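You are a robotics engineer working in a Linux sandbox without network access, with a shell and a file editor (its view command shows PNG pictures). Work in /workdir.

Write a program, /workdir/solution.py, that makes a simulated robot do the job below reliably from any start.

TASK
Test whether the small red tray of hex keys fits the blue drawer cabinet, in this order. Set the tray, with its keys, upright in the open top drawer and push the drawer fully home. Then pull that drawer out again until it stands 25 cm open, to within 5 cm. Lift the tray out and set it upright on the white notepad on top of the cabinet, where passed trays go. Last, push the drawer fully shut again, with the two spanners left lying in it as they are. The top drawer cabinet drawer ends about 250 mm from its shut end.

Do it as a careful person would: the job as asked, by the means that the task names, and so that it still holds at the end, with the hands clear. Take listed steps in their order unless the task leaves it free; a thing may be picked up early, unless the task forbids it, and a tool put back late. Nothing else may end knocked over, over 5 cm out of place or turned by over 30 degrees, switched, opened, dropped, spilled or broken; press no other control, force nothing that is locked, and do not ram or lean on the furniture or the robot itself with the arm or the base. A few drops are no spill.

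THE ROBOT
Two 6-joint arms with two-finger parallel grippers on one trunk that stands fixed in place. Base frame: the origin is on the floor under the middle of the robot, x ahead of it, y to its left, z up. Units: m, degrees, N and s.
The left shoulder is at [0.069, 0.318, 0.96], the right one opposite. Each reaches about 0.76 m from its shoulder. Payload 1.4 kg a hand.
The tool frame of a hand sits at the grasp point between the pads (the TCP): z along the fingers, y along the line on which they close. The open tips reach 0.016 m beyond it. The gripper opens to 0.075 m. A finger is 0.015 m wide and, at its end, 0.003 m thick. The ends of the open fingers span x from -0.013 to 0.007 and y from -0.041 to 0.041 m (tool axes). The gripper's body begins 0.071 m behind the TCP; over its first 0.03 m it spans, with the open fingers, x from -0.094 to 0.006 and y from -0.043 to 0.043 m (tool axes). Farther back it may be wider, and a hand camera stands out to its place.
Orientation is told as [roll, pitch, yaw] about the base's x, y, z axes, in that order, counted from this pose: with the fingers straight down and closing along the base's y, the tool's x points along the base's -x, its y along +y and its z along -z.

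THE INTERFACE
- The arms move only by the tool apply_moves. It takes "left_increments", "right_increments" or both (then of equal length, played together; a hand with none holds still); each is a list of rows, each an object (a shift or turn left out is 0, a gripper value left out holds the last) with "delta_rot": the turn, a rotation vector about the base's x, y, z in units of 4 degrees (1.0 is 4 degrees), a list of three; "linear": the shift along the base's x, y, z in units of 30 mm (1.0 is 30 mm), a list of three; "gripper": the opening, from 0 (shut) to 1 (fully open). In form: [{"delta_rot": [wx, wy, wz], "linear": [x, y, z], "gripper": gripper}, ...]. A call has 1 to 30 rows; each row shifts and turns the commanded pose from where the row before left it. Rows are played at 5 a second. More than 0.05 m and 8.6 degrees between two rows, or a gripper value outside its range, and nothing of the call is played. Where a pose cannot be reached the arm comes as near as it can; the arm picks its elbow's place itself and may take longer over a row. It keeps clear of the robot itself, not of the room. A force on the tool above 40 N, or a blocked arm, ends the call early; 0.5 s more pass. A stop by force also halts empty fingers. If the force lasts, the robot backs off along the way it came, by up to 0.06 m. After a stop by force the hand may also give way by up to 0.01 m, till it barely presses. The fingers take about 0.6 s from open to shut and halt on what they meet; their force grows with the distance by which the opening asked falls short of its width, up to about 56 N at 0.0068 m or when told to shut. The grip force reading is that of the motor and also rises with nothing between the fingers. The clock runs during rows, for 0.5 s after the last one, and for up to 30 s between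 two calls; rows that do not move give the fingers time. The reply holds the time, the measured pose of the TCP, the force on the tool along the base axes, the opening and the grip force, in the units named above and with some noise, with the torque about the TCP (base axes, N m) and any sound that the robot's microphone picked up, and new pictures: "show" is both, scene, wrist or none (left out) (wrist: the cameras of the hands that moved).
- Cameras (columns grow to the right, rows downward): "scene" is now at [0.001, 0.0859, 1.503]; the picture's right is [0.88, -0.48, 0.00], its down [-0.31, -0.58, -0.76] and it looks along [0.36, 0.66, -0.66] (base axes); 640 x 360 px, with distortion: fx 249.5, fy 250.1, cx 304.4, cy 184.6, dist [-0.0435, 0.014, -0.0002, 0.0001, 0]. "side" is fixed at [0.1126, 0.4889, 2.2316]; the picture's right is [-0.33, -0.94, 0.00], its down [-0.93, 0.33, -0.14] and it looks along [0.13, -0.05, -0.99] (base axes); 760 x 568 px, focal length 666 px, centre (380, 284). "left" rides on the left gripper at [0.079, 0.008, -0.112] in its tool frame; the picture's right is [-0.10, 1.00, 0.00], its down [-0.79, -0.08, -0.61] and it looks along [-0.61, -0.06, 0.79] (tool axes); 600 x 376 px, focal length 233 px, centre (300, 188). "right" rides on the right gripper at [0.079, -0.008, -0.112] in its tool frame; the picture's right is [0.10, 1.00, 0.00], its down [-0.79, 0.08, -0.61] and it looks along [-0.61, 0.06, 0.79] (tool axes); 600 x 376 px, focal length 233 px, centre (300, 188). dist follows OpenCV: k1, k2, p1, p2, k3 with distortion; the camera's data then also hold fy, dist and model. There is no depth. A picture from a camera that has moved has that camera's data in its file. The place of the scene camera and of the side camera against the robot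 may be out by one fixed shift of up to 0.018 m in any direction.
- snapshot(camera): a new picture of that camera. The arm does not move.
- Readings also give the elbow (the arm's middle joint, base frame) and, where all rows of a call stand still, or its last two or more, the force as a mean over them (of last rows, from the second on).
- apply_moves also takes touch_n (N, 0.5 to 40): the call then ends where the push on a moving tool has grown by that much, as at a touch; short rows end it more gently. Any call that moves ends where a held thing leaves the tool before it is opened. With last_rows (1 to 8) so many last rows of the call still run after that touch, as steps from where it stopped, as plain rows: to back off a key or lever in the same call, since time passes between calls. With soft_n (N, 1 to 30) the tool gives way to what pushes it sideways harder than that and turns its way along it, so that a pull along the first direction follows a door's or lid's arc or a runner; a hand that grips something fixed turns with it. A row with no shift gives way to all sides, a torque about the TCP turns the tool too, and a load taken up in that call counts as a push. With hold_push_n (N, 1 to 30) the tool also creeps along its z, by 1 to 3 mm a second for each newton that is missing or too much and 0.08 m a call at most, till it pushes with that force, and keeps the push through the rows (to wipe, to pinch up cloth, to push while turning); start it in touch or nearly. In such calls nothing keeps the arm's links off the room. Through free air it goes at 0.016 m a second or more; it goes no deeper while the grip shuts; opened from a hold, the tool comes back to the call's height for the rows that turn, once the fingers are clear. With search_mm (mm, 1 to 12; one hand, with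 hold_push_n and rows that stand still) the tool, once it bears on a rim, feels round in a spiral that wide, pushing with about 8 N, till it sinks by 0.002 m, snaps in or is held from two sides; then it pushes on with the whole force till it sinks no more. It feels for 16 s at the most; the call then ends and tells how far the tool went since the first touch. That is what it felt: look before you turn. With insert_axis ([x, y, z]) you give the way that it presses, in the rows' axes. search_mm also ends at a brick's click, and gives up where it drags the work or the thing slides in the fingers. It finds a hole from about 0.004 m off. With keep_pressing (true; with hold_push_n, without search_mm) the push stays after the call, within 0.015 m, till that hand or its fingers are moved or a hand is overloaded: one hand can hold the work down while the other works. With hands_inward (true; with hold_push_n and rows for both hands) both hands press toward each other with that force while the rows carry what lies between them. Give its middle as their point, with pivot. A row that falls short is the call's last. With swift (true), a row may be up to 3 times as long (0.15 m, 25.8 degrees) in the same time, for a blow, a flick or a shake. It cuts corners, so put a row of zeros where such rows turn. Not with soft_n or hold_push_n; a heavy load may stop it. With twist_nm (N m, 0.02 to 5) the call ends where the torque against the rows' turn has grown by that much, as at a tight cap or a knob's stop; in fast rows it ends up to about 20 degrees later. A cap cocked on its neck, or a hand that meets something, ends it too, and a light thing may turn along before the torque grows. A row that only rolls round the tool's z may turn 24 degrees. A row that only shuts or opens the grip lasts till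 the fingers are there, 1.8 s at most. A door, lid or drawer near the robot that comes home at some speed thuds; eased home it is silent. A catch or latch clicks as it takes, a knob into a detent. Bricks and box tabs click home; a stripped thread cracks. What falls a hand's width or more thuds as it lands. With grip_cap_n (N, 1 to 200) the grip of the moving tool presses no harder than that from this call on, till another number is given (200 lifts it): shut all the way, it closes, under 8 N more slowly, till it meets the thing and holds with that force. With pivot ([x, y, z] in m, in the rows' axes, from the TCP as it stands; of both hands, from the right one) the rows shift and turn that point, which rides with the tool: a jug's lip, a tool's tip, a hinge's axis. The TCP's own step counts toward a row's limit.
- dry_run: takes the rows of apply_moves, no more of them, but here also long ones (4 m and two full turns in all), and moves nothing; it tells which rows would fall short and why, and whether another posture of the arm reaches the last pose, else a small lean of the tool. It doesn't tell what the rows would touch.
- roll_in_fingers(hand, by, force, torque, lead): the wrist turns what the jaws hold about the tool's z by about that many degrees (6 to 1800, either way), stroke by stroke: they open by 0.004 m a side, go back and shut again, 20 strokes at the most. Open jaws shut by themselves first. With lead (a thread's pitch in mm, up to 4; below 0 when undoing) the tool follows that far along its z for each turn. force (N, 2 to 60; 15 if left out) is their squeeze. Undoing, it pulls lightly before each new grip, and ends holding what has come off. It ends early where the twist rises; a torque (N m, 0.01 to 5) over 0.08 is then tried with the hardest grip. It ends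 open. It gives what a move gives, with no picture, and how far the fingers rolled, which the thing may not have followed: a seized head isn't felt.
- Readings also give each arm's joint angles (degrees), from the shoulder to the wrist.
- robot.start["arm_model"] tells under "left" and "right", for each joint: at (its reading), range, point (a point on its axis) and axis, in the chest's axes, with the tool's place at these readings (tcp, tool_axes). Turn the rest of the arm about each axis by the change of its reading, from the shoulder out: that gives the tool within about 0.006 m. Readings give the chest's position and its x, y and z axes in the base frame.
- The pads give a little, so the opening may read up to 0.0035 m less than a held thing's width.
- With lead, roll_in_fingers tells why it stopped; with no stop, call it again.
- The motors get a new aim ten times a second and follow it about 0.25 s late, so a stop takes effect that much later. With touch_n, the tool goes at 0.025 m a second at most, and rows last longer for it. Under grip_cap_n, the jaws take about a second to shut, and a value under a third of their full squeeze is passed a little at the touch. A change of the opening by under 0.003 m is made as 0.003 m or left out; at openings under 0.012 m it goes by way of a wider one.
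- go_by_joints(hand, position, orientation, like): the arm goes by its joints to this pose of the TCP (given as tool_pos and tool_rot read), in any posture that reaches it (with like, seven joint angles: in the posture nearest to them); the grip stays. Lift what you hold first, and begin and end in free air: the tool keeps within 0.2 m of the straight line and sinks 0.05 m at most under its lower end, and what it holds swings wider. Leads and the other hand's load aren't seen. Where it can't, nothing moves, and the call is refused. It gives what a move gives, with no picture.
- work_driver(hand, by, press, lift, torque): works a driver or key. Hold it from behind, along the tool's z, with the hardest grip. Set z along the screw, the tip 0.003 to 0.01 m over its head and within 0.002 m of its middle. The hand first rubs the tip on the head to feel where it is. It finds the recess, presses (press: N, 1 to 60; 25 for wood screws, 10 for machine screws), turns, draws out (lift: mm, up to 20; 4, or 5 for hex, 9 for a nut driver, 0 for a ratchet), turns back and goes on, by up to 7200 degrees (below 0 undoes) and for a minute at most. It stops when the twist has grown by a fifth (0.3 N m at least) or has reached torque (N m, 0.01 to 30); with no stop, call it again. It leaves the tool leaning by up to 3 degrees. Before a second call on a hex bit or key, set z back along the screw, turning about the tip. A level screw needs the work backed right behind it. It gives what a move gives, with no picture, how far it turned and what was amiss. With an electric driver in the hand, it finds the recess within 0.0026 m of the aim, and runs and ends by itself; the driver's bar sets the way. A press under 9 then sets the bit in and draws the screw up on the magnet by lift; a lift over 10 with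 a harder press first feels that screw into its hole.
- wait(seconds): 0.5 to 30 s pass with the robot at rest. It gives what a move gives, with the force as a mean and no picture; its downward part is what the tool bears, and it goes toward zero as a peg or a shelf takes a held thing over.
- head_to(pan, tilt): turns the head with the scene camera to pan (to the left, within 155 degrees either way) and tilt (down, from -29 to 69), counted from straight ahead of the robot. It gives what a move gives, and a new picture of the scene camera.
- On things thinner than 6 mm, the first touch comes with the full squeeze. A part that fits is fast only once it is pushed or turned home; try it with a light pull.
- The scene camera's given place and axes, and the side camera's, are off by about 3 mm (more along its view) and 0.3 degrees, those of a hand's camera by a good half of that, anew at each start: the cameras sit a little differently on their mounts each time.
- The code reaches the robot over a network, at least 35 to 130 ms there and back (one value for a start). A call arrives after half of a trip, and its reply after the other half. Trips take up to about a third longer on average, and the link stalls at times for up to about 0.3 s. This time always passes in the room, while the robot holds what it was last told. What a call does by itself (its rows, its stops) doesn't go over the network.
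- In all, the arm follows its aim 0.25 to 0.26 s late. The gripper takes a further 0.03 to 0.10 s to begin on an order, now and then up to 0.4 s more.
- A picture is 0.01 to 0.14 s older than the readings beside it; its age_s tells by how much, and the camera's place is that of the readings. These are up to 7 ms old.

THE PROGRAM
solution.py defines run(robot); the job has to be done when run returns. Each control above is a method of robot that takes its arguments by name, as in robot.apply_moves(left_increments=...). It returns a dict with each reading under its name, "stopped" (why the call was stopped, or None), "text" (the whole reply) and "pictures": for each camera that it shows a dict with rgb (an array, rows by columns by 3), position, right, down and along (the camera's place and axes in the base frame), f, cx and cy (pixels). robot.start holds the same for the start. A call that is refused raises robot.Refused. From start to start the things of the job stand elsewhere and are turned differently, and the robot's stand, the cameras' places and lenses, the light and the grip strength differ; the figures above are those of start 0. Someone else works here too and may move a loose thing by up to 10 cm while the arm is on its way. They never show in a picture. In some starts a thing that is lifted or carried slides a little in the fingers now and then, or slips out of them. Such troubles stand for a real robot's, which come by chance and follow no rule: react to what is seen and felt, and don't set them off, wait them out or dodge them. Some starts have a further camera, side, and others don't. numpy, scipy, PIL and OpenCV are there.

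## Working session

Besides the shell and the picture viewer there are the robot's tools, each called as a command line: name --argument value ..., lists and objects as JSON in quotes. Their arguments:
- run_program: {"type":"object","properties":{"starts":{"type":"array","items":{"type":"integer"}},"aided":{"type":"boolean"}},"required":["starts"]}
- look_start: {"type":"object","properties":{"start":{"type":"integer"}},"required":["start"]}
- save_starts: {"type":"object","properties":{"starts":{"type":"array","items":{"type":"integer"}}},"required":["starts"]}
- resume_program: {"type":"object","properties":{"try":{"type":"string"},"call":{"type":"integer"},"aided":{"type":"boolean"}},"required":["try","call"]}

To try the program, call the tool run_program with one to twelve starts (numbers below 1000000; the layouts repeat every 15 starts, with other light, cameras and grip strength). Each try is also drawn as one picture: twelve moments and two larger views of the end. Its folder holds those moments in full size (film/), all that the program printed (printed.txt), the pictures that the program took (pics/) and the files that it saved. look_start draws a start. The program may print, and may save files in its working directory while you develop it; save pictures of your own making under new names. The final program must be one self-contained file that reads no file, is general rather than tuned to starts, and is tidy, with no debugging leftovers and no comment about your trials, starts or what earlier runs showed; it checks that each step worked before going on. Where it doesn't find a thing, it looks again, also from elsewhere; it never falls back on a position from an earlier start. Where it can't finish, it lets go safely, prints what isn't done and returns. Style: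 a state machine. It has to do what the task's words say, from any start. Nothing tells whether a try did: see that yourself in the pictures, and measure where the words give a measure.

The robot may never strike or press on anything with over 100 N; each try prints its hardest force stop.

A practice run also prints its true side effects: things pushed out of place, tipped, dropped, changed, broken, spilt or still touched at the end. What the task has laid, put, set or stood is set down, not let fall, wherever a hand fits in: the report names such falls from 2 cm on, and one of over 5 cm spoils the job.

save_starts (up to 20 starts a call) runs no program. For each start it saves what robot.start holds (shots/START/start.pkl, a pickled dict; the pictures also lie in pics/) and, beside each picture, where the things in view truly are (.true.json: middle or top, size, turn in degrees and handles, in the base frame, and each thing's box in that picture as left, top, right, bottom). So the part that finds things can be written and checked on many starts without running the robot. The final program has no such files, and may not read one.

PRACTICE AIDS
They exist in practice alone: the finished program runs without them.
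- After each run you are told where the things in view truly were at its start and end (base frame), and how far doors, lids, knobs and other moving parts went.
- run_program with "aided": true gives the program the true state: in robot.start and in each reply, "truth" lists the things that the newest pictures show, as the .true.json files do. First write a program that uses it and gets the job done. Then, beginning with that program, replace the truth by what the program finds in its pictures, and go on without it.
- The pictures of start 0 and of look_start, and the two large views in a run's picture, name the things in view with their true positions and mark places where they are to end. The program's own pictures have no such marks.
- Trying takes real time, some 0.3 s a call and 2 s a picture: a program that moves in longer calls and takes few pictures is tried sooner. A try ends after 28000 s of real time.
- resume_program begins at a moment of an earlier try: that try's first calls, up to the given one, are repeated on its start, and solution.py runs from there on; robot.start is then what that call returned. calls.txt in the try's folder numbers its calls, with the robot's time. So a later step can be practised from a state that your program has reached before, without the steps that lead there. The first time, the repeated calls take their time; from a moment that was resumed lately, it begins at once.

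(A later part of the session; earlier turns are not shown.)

View /workdir/dev/z.png

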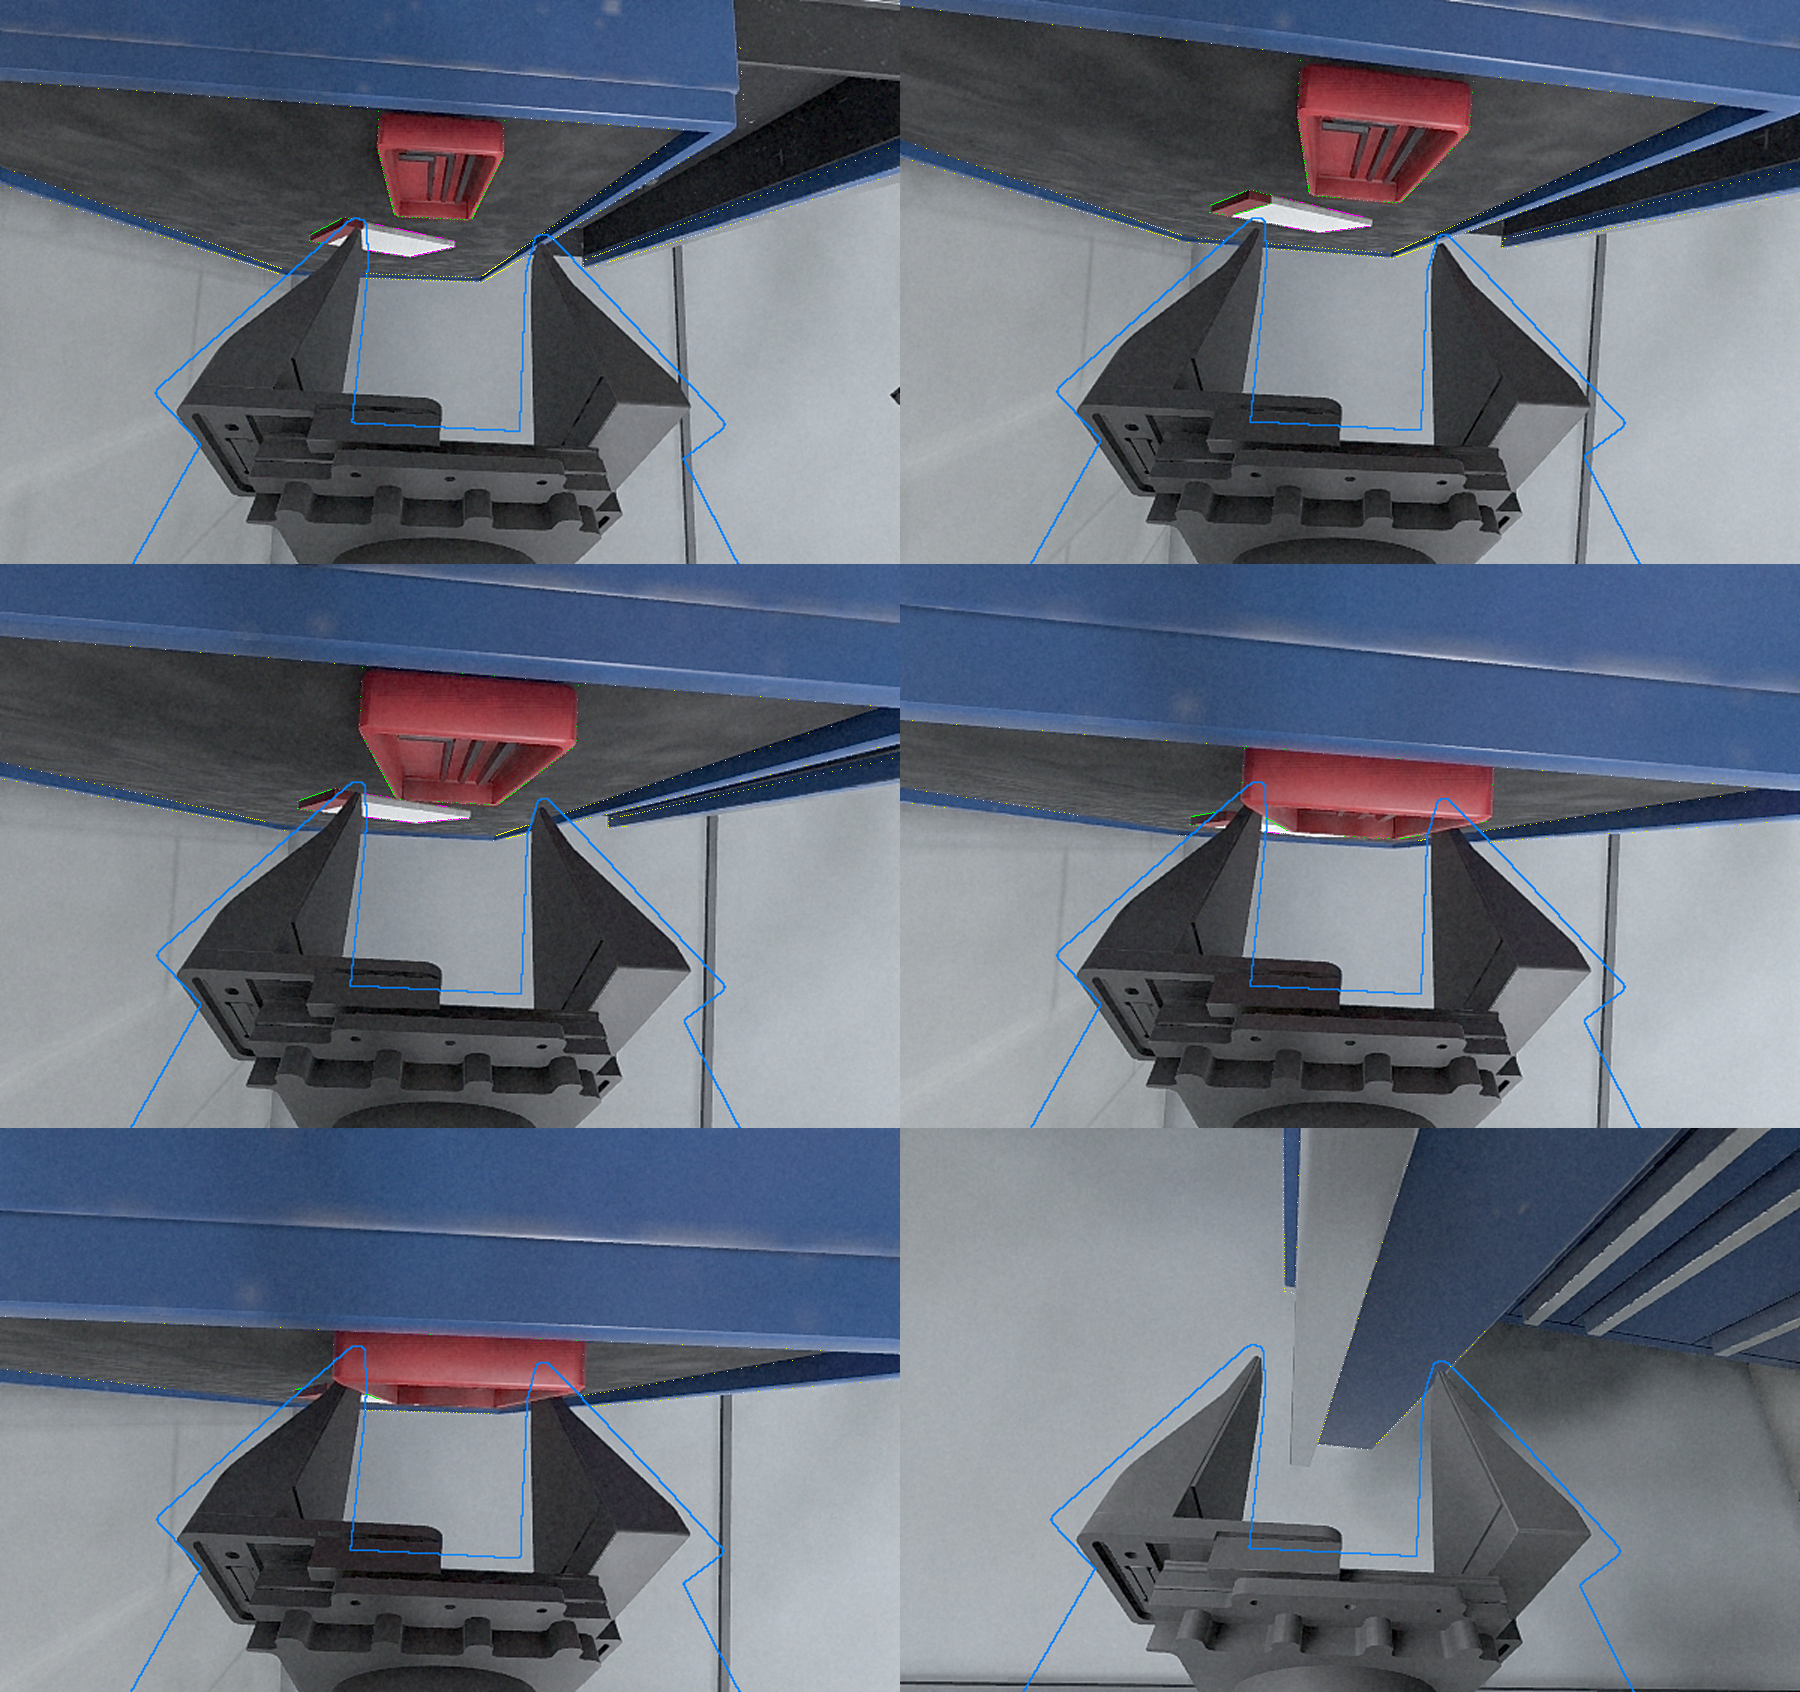

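```bash
cd /workdir && ls && ls dev src && cat build.sh && cat src/a_geom.py src/b_kin.py
```

```text
__pycache__
build.sh
dev
old
pics
runs
shots
solution.py
src
start0
dev:
bundle.py
common.py
debug.py
e1.py
e2.py
e3.py
explib.py
fit1.py
fitdims.py
fits.pkl
kin.py
lag.py
lib.py
m1.png
m2.png
m3.png
mont.py
ov.py
ovs.py
reach.py
summ.py
summ2.py
t_plan.py
t_scene.py
z.png
zoom.py

src:
a_geom.py
b_kin.py
c_see.py
d_plan.py
e_job.py
#!/bin/sh
cd /workdir
if [ "$1" = final ]; then cat src/*.py > solution.py; else cat src/*.py dev/debug.py > solution.py; fi
python -m py_compile solution.py && wc -l solution.py
"""Tests whether the tray of hex keys fits the top drawer, then sets it on the notepad."""
import enum
import itertools

import cv2
import numpy as np
from scipy import ndimage
from scipy.optimize import linprog
from scipy.sparse.csgraph import dijkstra
from scipy.spatial.transform import Rotation

# Sizes in metres. The cabinet's frame lies on the floor under the middle of its front, with x to the right
# and y into the cabinet. The frames of the tray and the notepad lie in the middle of their undersides.
TOP_Z, RIM_Z, BEAM_Z = 0.960, 0.9696, 0.9247
HALF_WIDTH, DEPTH, RIM = 0.341, 0.460, 0.010
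FRONT_HALF, FRONT_THICK, FRONT_Z = 0.322, 0.0143, (0.819, 0.918)
RAIL_HALF, RAIL_OUT, RAIL_Z = 0.291, 0.0385, (0.8965, 0.918)
INSIDE_HALF, FLOOR_Z, SIDE_Z = 0.300, 0.837, 0.912
TRAVEL, TEST_OPENING = 0.375, 0.25
TRAY, TRAY_WALL = np.array([0.120, 0.064, 0.018]), 0.004
PAD, BINDING = np.array([0.105, 0.148, 0.008]), 0.0215

UP = np.array([0.0, 0.0, 1.0])
FINGERS_DOWN = np.diag([-1.0, 1.0, -1.0])


class Trouble(Exception):
    """A step cannot be carried out as things stand."""


# ---------------------------------------------------------------------------------------------------------
# Geometry. Angles are in degrees, poses are 4 x 4 matrices, and most functions take arrays of them.
# ---------------------------------------------------------------------------------------------------------
def length(v):
    return np.linalg.norm(v, axis=-1)


def unit(v):
    return v / np.maximum(length(v), 1e-12)[..., None]


def dot(a, b):
    return (a * b).sum(-1)


def wrap(angle, period=360.0):
    return (angle + period / 2) % period - period / 2


def grid(*axes):
    return [g.ravel() for g in np.meshgrid(*axes, indexing="ij")]


def vector(x, y, z):
    return np.stack(np.broadcast_arrays(x, y, z), -1).astype(float)


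def turn(axis, degrees):
    a = np.radians(np.asarray(degrees, float))
    i, j = (axis + 1) % 3, (axis + 2) % 3
    m = np.zeros(a.shape + (3, 3))
    m[..., axis, axis] = 1
    m[..., i, i] = m[..., j, j] = np.cos(a)
    m[..., j, i], m[..., i, j] = np.sin(a), -np.sin(a)
    return m


def frame(position=(0, 0, 0), rotation=np.eye(3)):
    position, rotation = np.asarray(position, float), np.asarray(rotation, float)
    t = np.zeros(np.broadcast_shapes(position.shape[:-1], rotation.shape[:-2]) + (4, 4))
    t[..., :3, :3], t[..., :3, 3], t[..., 3, 3] = rotation, position, 1
    return t


def flat(x, y, z, yaw):
    return frame(vector(x, y, z), turn(2, yaw))


def invert(t):
    r = np.swapaxes(t[..., :3, :3], -1, -2)
    return frame(-(r @ t[..., :3, 3:])[..., 0], r)


def apply(t, points):
    return np.asarray(points, float) @ np.swapaxes(t[..., :3, :3], -1, -2) + t[..., None, :3, 3]


def place_of(t):
    return t[..., :3, 3]


def shifted(t, shift):
    return frame(place_of(t) + shift, t[..., :3, :3])


def bearing(v):
    return np.degrees(np.arctan2(v[..., 1], v[..., 0]))


def yaw_of(t):
    return bearing(t[..., :3, 0])


def tilt_of(t):
    return np.degrees(np.arccos(np.clip(t[..., 2, 2], -1, 1)))


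def levelled(t, z):
    return flat(t[0, 3], t[1, 3], z, yaw_of(t))


def rotation_between(a, b):
    """The rotation vector, in base axes, that turns frame a into frame b."""
    return Rotation.from_matrix(b[..., :3, :3] @ np.swapaxes(a[..., :3, :3], -1, -2)).as_rotvec(degrees=True)


def blend(a, b, count):
    """Frames along the straight way from a to b, both included."""
    f = np.linspace(0, 1, count)[:, None]
    return frame(place_of(a) + f * (place_of(b) - place_of(a)),
                 Rotation.from_rotvec(f * rotation_between(a, b), degrees=True).as_matrix() @ a[:3, :3])


class Box:
    def __init__(self, pose, low, high, colour="", part=""):
        self.pose, self.colour, self.part = pose, colour, part
        self.low, self.high = np.minimum(low, high).astype(float), np.maximum(low, high).astype(float)

    def distance(self, points):
        local = (points - place_of(self.pose)) @ self.pose[:3, :3]
        d = np.maximum(self.low - local, local - self.high)
        return length(np.maximum(d, 0)) + np.minimum(d.max(-1), 0)

    def hit(self, origin, rays):
        """The distance along each ray to the box, infinite where it is missed."""
        start = (origin - place_of(self.pose)) @ self.pose[:3, :3]
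        d = rays @ self.pose[:3, :3]
        d = np.where(np.abs(d) < 1e-9, 1e-9, d)
        a, b = (self.low - start) / d, (self.high - start) / d
        near, far = np.minimum(a, b).max(-1), np.maximum(a, b).min(-1)
        return np.where((near < far) & (near > 0), near, np.inf)


def distance_to(boxes, points):
    return np.min([box.distance(points) for box in boxes], axis=0)


def cabinet_boxes(pose):
    w = HALF_WIDTH
    shapes = [([-w, 0, BEAM_Z], [w, DEPTH, TOP_Z - 1e-4], "blue"),
              ([-w + RIM, RIM, BEAM_Z + 0.01], [w - RIM, DEPTH - RIM, TOP_Z], "dark"),
              ([-w, DEPTH - RIM, BEAM_Z], [w, DEPTH, RIM_Z], "blue"),
              ([-w, 0, BEAM_Z], [w, RIM, RIM_Z], "blue"),
              ([-w, 0, 0], [w, DEPTH, FRONT_Z[0] - 0.003], "blue"),
              ([-RAIL_HALF, -RAIL_OUT, 0], [RAIL_HALF, 0, FRONT_Z[0] - 0.005], "mixed")]
    for s in (-1, 1):
        shapes += [([s * w, 0, BEAM_Z], [s * (w - RIM), DEPTH, RIM_Z], "blue"),
                   ([s * w, 0, 0], [s * (FRONT_HALF + 0.003), DEPTH, BEAM_Z], "blue")]
    return [Box(pose, *shape, "cabinet") for shape in shapes]


def drawer_boxes(pose):
    w, sheet = INSIDE_HALF, 0.004
    shapes = [([-FRONT_HALF, 0, FRONT_Z[0]], [FRONT_HALF, FRONT_THICK, FRONT_Z[1]], "blue"),
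              ([-RAIL_HALF, -RAIL_OUT, RAIL_Z[1] - sheet], [RAIL_HALF, 0, RAIL_Z[1]], "metal"),
              ([-RAIL_HALF, -RAIL_OUT, RAIL_Z[0]], [RAIL_HALF, sheet - RAIL_OUT, RAIL_Z[1]], "metal"),
              ([-w, FRONT_THICK, FRONT_Z[0] + sheet], [w, 0.42, FLOOR_Z], "dark"),
              ([-w, FRONT_THICK, FLOOR_Z], [w, FRONT_THICK + sheet, SIDE_Z], "dark")]
    shapes += [([s * w, FRONT_THICK, FRONT_Z[0] + sheet], [s * (w + sheet), 0.42, SIDE_Z], "dark") for s in (-1, 1)]
    return [Box(pose, *shape, "drawer") for shape in shapes]


def tray_boxes(pose):
    return [Box(pose, TRAY * [-0.5, -0.5, 0], TRAY * [0.5, 0.5, 1], "red", "tray")]


def pad_boxes(pose):
    x, y, z = PAD * [0.5, 0.5, 1]
    return [Box(pose, [-x, -y, 0], [x, y - BINDING, z], "white", "pad"),
            Box(pose, [-x, y - BINDING, 0], [x, y, z], "red", "pad")]


def room_boxes(cabinet):
    """Space beside and behind the cabinet that is left to walls, benches and what stands on them."""
    return [Box(cabinet, [HALF_WIDTH + 0.01, -0.15, 0], [1.5, 0.6, 0.92]),
            Box(cabinet, [HALF_WIDTH + 0.09, 0.25, 0], [1.5, 0.6, 1.06]),
            Box(cabinet, [-1.5, -0.6, 0], [-HALF_WIDTH - 0.02, 0.6, 2]),
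            Box(cabinet, [-1.5, DEPTH + 0.02, 0], [1.5, 1, 2])]


SHAPES = {"cabinet": cabinet_boxes, "drawer": drawer_boxes, "tray": tray_boxes, "pad": pad_boxes}


# ---------------------------------------------------------------------------------------------------------
# The arms
# ---------------------------------------------------------------------------------------------------------
UPPER_ARM, FOREARM, FOREARM_BEND, HAND_LINK = 0.264, 0.25224, 13.76, 0.074
WRIST_TO_TCP = np.array([0.044, 0.0, 0.1663])
FULL_GAP = 0.075
FINGER_CORNER, FINGER_END = np.array([0.007, 0.0, 0.016]), np.array([-0.002, 0.0, 0.016])
PALM_POINTS = np.array(list(itertools.product((-0.094, -0.044, 0.006), (-0.05, 0.0, 0.05), (-0.071, -0.1))))
HAND_BALLS = np.array([[0.086, 0.009, -0.1215, 0.0145], [0.086, -0.009, -0.1215, 0.0145], [0.05, 0, -0.1215, 0.008],
                       [0.015, 0, -0.1215, 0.008], [-0.088, 0, -0.108, 0.018], [-0.044, 0, -0.12, 0.032],
                       [-0.044, 0, -0.15, 0.032], [-0.044, 0, -0.18, 0.034]])
TRUNK = [Box(np.eye(4), [-0.07, -0.41, 0.0], [0.17, 0.41, 0.90]),
         Box(np.eye(4), [-0.07, -0.04, 0.0], [0.01, 0.04, 1.6]),
         Box(np.eye(4), [-0.12, -0.13, 1.42], [0.12, 0.13, 1.7])]
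FOLDED = np.array([0.0, -45.0, 115.0, 70.0, 0.0, 0.0])
FRICTION = np.array([0.15, 0.5, 0.4, 0.3, 0.3, 0.25])


def finger_points(gap, side):
    """Points on the edges of one finger, in the tool frame, from its end to its root."""
    points = []
    for f in (0.0, 0.15, 0.3, 0.5, 0.75, 1.0):
        for x, thickening in ((FINGER_CORNER[0], 0.024), (-0.011 - 0.08 * f, 0.01)):
            points += [[x, side * (gap / 2 + y), FINGER_END[2] - 0.082 * f] for y in (0, 0.003 + thickening * f)]
    return np.array(points)


def hand_pose(point, at, heading, lean, roll=0.0):
    """The tool with one of its points at a place, leaning from straight down toward a heading, then rolled."""
    return frame(at, turn(2, heading) @ turn(1, -np.asarray(lean)) @ FINGERS_DOWN @ turn(2, roll)) @ frame(-point)


def backed(tool, back, up=0.0):
    return shifted(tool, up * UP - back * tool[..., :3, 2])


class Kinematics:
    """Six angles, counted alike for both arms: swing, shoulder, elbow, wrist pitch, wrist yaw and roll."""

    def __init__(self, start, side):
        model = start["arm_model"][side]
        ranges = np.array([ends for ends in model["range"] if ends[1] > ends[0]])
        signs = [-1, 1, 1, 1, -1, -1] if side == "left" else 1
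        self.limits = np.sort((ranges.T - [0, 0, 0, 0, 90, 0]) * signs, axis=0)
        self.limits[0, 2] = FOREARM_BEND + 6
        swing, shoulder = np.add(model["point"][:2], start["chest position"])
        self.base = np.array([swing[0], swing[1], shoulder[2]])
        self.offset = length((shoulder - swing)[:2])
        self.error = np.zeros(6)

    def chain(self, q):
        """The tool's frame, the shoulder, elbow and wrist, and the wrist's outer motor."""
        swing, shoulder, elbow, pitch, yaw, roll = np.moveaxis(np.radians(q)[..., None], -2, 0)
        out = np.cos(swing) * [1, 0, 0] + np.sin(swing) * [0, 1, 0]

        def along(angle):
            return np.sin(angle) * out + np.cos(angle) * UP

        joints = [self.base + self.offset * out]
        joints.append(joints[0] + UPPER_ARM * along(shoulder))
        joints.append(joints[1] + FOREARM * along(shoulder + elbow - np.radians(FOREARM_BEND)))
        link, axis = along(shoulder + elbow + pitch), along(shoulder + elbow + pitch + np.pi / 2)
        z = np.cos(yaw) * link - np.sin(yaw) * np.cross(UP, out)
        x = np.cos(roll) * axis + np.sin(roll) * np.cross(z, axis)
        axes = np.stack([x, np.cross(z, x), z], -1)
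        centre = joints[2] + HAND_LINK * link
        return frame(centre + axes @ WRIST_TO_TCP, axes), joints, centre - 0.06 * axis - 0.015 * link

    def forward(self, q):
        return self.chain(q)[0]

    def solve(self, tool):
        """The angles for a tool frame, and how much farther the arm could stretch there."""
        centre = place_of(tool) - tool[..., :3, :3] @ WRIST_TO_TCP - self.base
        out = unit(centre * [1, 1, 0])
        x, z = tool[..., :3, 0], tool[..., :3, 2]
        link = wrap(np.arctan2(dot(z, out), z[..., 2]) - 0.75 * np.pi, 2 * np.pi) + 0.75 * np.pi
        axis = np.cos(link)[..., None] * out - np.sin(link)[..., None] * UP
        r = dot(centre, out) - self.offset - HAND_LINK * np.sin(link)
        h = centre[..., 2] - HAND_LINK * np.cos(link)
        bend = np.arccos(np.clip((r * r + h * h - UPPER_ARM ** 2 - FOREARM ** 2) / (2 * UPPER_ARM * FOREARM), -1, 1))
        shoulder = np.arctan2(r, h) - np.arctan2(FOREARM * np.sin(bend), UPPER_ARM + FOREARM * np.cos(bend))
        elbow = bend + np.radians(FOREARM_BEND)
        q = np.stack([np.arctan2(out[..., 1], out[..., 0]), shoulder, elbow, link - shoulder - elbow,
                      -np.arcsin(np.clip(dot(z, np.cross(UP, out)), -1, 1)),
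                      np.arctan2(dot(x, np.cross(z, axis)), dot(x, axis))], -1)
        return np.degrees(q), UPPER_ARM + FOREARM - np.hypot(r, h)

    def inverse(self, tool):
        return self.solve(tool)[0]

    def ease(self, tool):
        """How far a tool frame lies within reach, in metres of stretch; a degree of joint range counts 2 mm."""
        q, stretch = self.solve(tool)
        spare = np.minimum(q - self.error - self.limits[0], self.limits[1] - q + self.error).min(-1)
        return np.where(stretch < 0, stretch - 0.015, np.minimum(stretch, 0.002 * spare))

    def clearance(self, q, boxes, gap=FULL_GAP, finger_ends=True):
        """The least distance of the arm from the boxes; the ends of the fingers may be left out."""
        tool, (shoulder, elbow, wrist), motor = self.chain(q)
        corners = np.vstack([finger_points(gap, s)[0 if finger_ends else 12:] for s in (1, -1)] + [PALM_POINTS])
        links = [motor] + [elbow + f * (wrist - elbow) for f in np.linspace(0, 1, 6)]
        links += [elbow + f * (shoulder - elbow) for f in (0.2, 0.4, 0.6)]
        centres = np.concatenate([apply(tool, np.vstack([corners, HAND_BALLS[:, :3]])), np.stack(links, -2)], -2)
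        radii = np.concatenate([np.zeros(len(corners)), HAND_BALLS[:, 3], np.full(len(links), 0.042)])
        return (distance_to(boxes, centres) - radii).min(-1)

    def margins(self, tools, boxes, gap=FULL_GAP):
        """Ease and clearance for each of some sequences of tool frames, at the worst of the sequence."""
        ease = self.ease(tools).min(-1)
        room = np.full(ease.shape, -1.0)
        if (ease > 0).any():
            room[ease > 0] = self.clearance(self.inverse(tools[ease > 0]), boxes, gap, finger_ends=False).min(-1)
        return ease, room

    def route(self, start, goal, boxes, gap):
        """The shortest way from posture to posture that keeps clear of the boxes, through a few likely ones."""
        ends = np.array([start, goal])
        nodes = [start, goal]
        for tool, (back, up) in itertools.product(self.forward(ends), itertools.product((0, .05, .1), (0, .05, .12))):
            if back + up > 0 and self.ease(backed(tool, back, up)) > 0.003:
                nodes.append(self.inverse(backed(tool, back, up)))
        for swing, fold, end in itertools.product(np.linspace(start[0], goal[0], 3),
                                                  (FOLDED[1:4], (-15, 95, 45), (5, 70, 30), (10, 90, -10)), ends):
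            nodes.append([swing, *fold, *end[4:]])
        nodes = np.array(nodes)
        costs = length((nodes[:, None] - nodes) * [1.3, 1.3, 1, 0.7, 0.5, 0.3]) + 5
        at_ends = self.clearance(ends, boxes, gap) - 0.003
        ways = {}
        while True:
            previous = dijkstra(costs, indices=1, return_predecessors=True)[1]
            if previous[0] < 0:
                raise Trouble("there is no free way for the arm")
            legs = [(0, previous[0])]
            while legs[-1][1] != 1:
                legs.append((legs[-1][1], previous[legs[-1][1]]))
            for a, b in set(legs) - set(ways):
                way = ways[a, b] = np.linspace(nodes[a], nodes[b], int(np.abs(nodes[a] - nodes[b]).max() / 2) + 2)
                wanted = np.minimum((at_ends + 0.0005 * np.abs(way[:, None] - ends).max(-1)).min(-1), 0.03)
                if (self.clearance(way, boxes, gap) < wanted).any():
                    costs[a, b] = costs[b, a] = np.inf
            if all(np.isfinite(costs[leg]) for leg in legs):
                return np.vstack([ways[leg] for leg in legs])


class Arm(Kinematics):
    """Moves one arm. Postures are the true ones: the readings plus the error that the hand camera has shown."""

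    def __init__(self, robot, side):
        super().__init__(robot.start, side)
        self.robot, self.side, self.reply = robot, side, robot.start
        self.aim = self.read_pose
        self.gap_asked = self.gap

    @property
    def read_pose(self):
        rotation = Rotation.from_euler("xyz", self.reply[self.side + "_tool_rot"], degrees=True).as_matrix()
        return frame(self.reply[self.side + "_tool_pos"], rotation @ FINGERS_DOWN)

    @property
    def gap(self):
        return self.reply[self.side + "_finger_gap"]

    @property
    def q(self):
        return self.inverse(self.read_pose) + self.error

    @property
    def pose(self):
        return self.forward(self.q)

    def play(self, aims, **options):
        """Plays one call of rows through these commanded frames, and tells why it was stopped, if it was."""
        frames = np.concatenate([self.aim[None], aims])
        shifts, turns = np.diff(place_of(frames), axis=0) / 0.03, rotation_between(frames[:-1], frames[1:]) / 4
        rows = [{"linear": shift.tolist(), "delta_rot": spin.tolist(), "gripper": min(self.gap_asked / FULL_GAP, 1)}
                for shift, spin in zip(shifts, turns)]
        self.reply = self.robot.apply_moves(**{self.side + "_increments": rows}, **options)
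        strayed = length(place_of(self.read_pose) - place_of(aims[-1])) > 0.04
        if strayed and not self.reply["stopped"]:
            self.reply["stopped"] = "the rows fell short"
        self.aim = self.read_pose if self.reply["stopped"] else aims[-1]
        return self.reply["stopped"]

    def follow(self, path, speed, touch=None):
        """Goes along postures, easing in and out, at a top speed in m/s. Tells whether a touch ended it."""
        path = np.vstack([self.q, path])
        frames = self.forward(path)
        steps = np.maximum(length(np.diff(place_of(frames), axis=0)),
                           0.005 * length(rotation_between(frames[:-1], frames[1:])))
        covered = np.concatenate([[0], np.cumsum(steps + 1e-9)])
        count = int(covered[-1] / (0.2 * speed) * (1 if touch else np.pi / 2)) + 1
        calls = -(-count // 29)
        t = np.linspace(0, 1, -(-count // calls) + 1)[1:]
        t = t if touch else (1 - np.cos(np.pi * t)) / 2
        # The joints trail their command by their friction, so each is led by that much the way that it last moves.
        last = path[-1] - path[max(0, np.searchsorted(covered, covered[-1] - 0.02) - 1)]
        lag, way = self.inverse(self.aim) - self.inverse(self.read_pose), np.sign(last)
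        lead = way * np.clip(way * lag, FRICTION, 5 * FRICTION if covered[-1] < 0.03 else FRICTION)
        lead = np.where(np.abs(last) > 0.15 * FRICTION, lead, lag)
        for call in range(calls):
            at = np.append(call + t, call + 1) / calls * covered[-1]
            q = np.transpose([np.interp(at, covered, joint) for joint in path.T]) - self.error + lead
            stopped = self.play(self.forward(np.clip(q, *self.limits)), **({"touch_n": touch} if touch else {}))
            if stopped and not touch:
                raise Trouble(f"the {self.side} arm was stopped: {stopped}")
            if stopped:
                return True
        return False

    def glide(self, *targets, speed=0.08, touch=None):
        """Goes in straight lines through tool frames."""
        frames = np.concatenate([blend(a, b, 12)[1:] for a, b in zip((self.pose,) + targets, targets)])
        if self.ease(frames).min() < min(self.ease(self.pose) - 0.002, -0.004):
            raise Trouble("the way is out of the arm's reach")
        return self.follow(self.inverse(frames), speed, touch)

    def settle(self, target, within=0.0012):
        """Goes to a tool frame and corrects what the soft joints leave over."""
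        for _ in range(5):
            if length(place_of(self.pose) - place_of(target)) < within and length(rotation_between(self.pose, target)) < 1:
                break
            self.glide(target, speed=0.06)

    def travel(self, goal, boxes):
        self.follow(self.route(self.q, goal, boxes, self.gap), speed=0.17)

    def set_gap(self, gap):
        self.gap_asked = gap
        self.play(np.array([self.aim] * 4))
```

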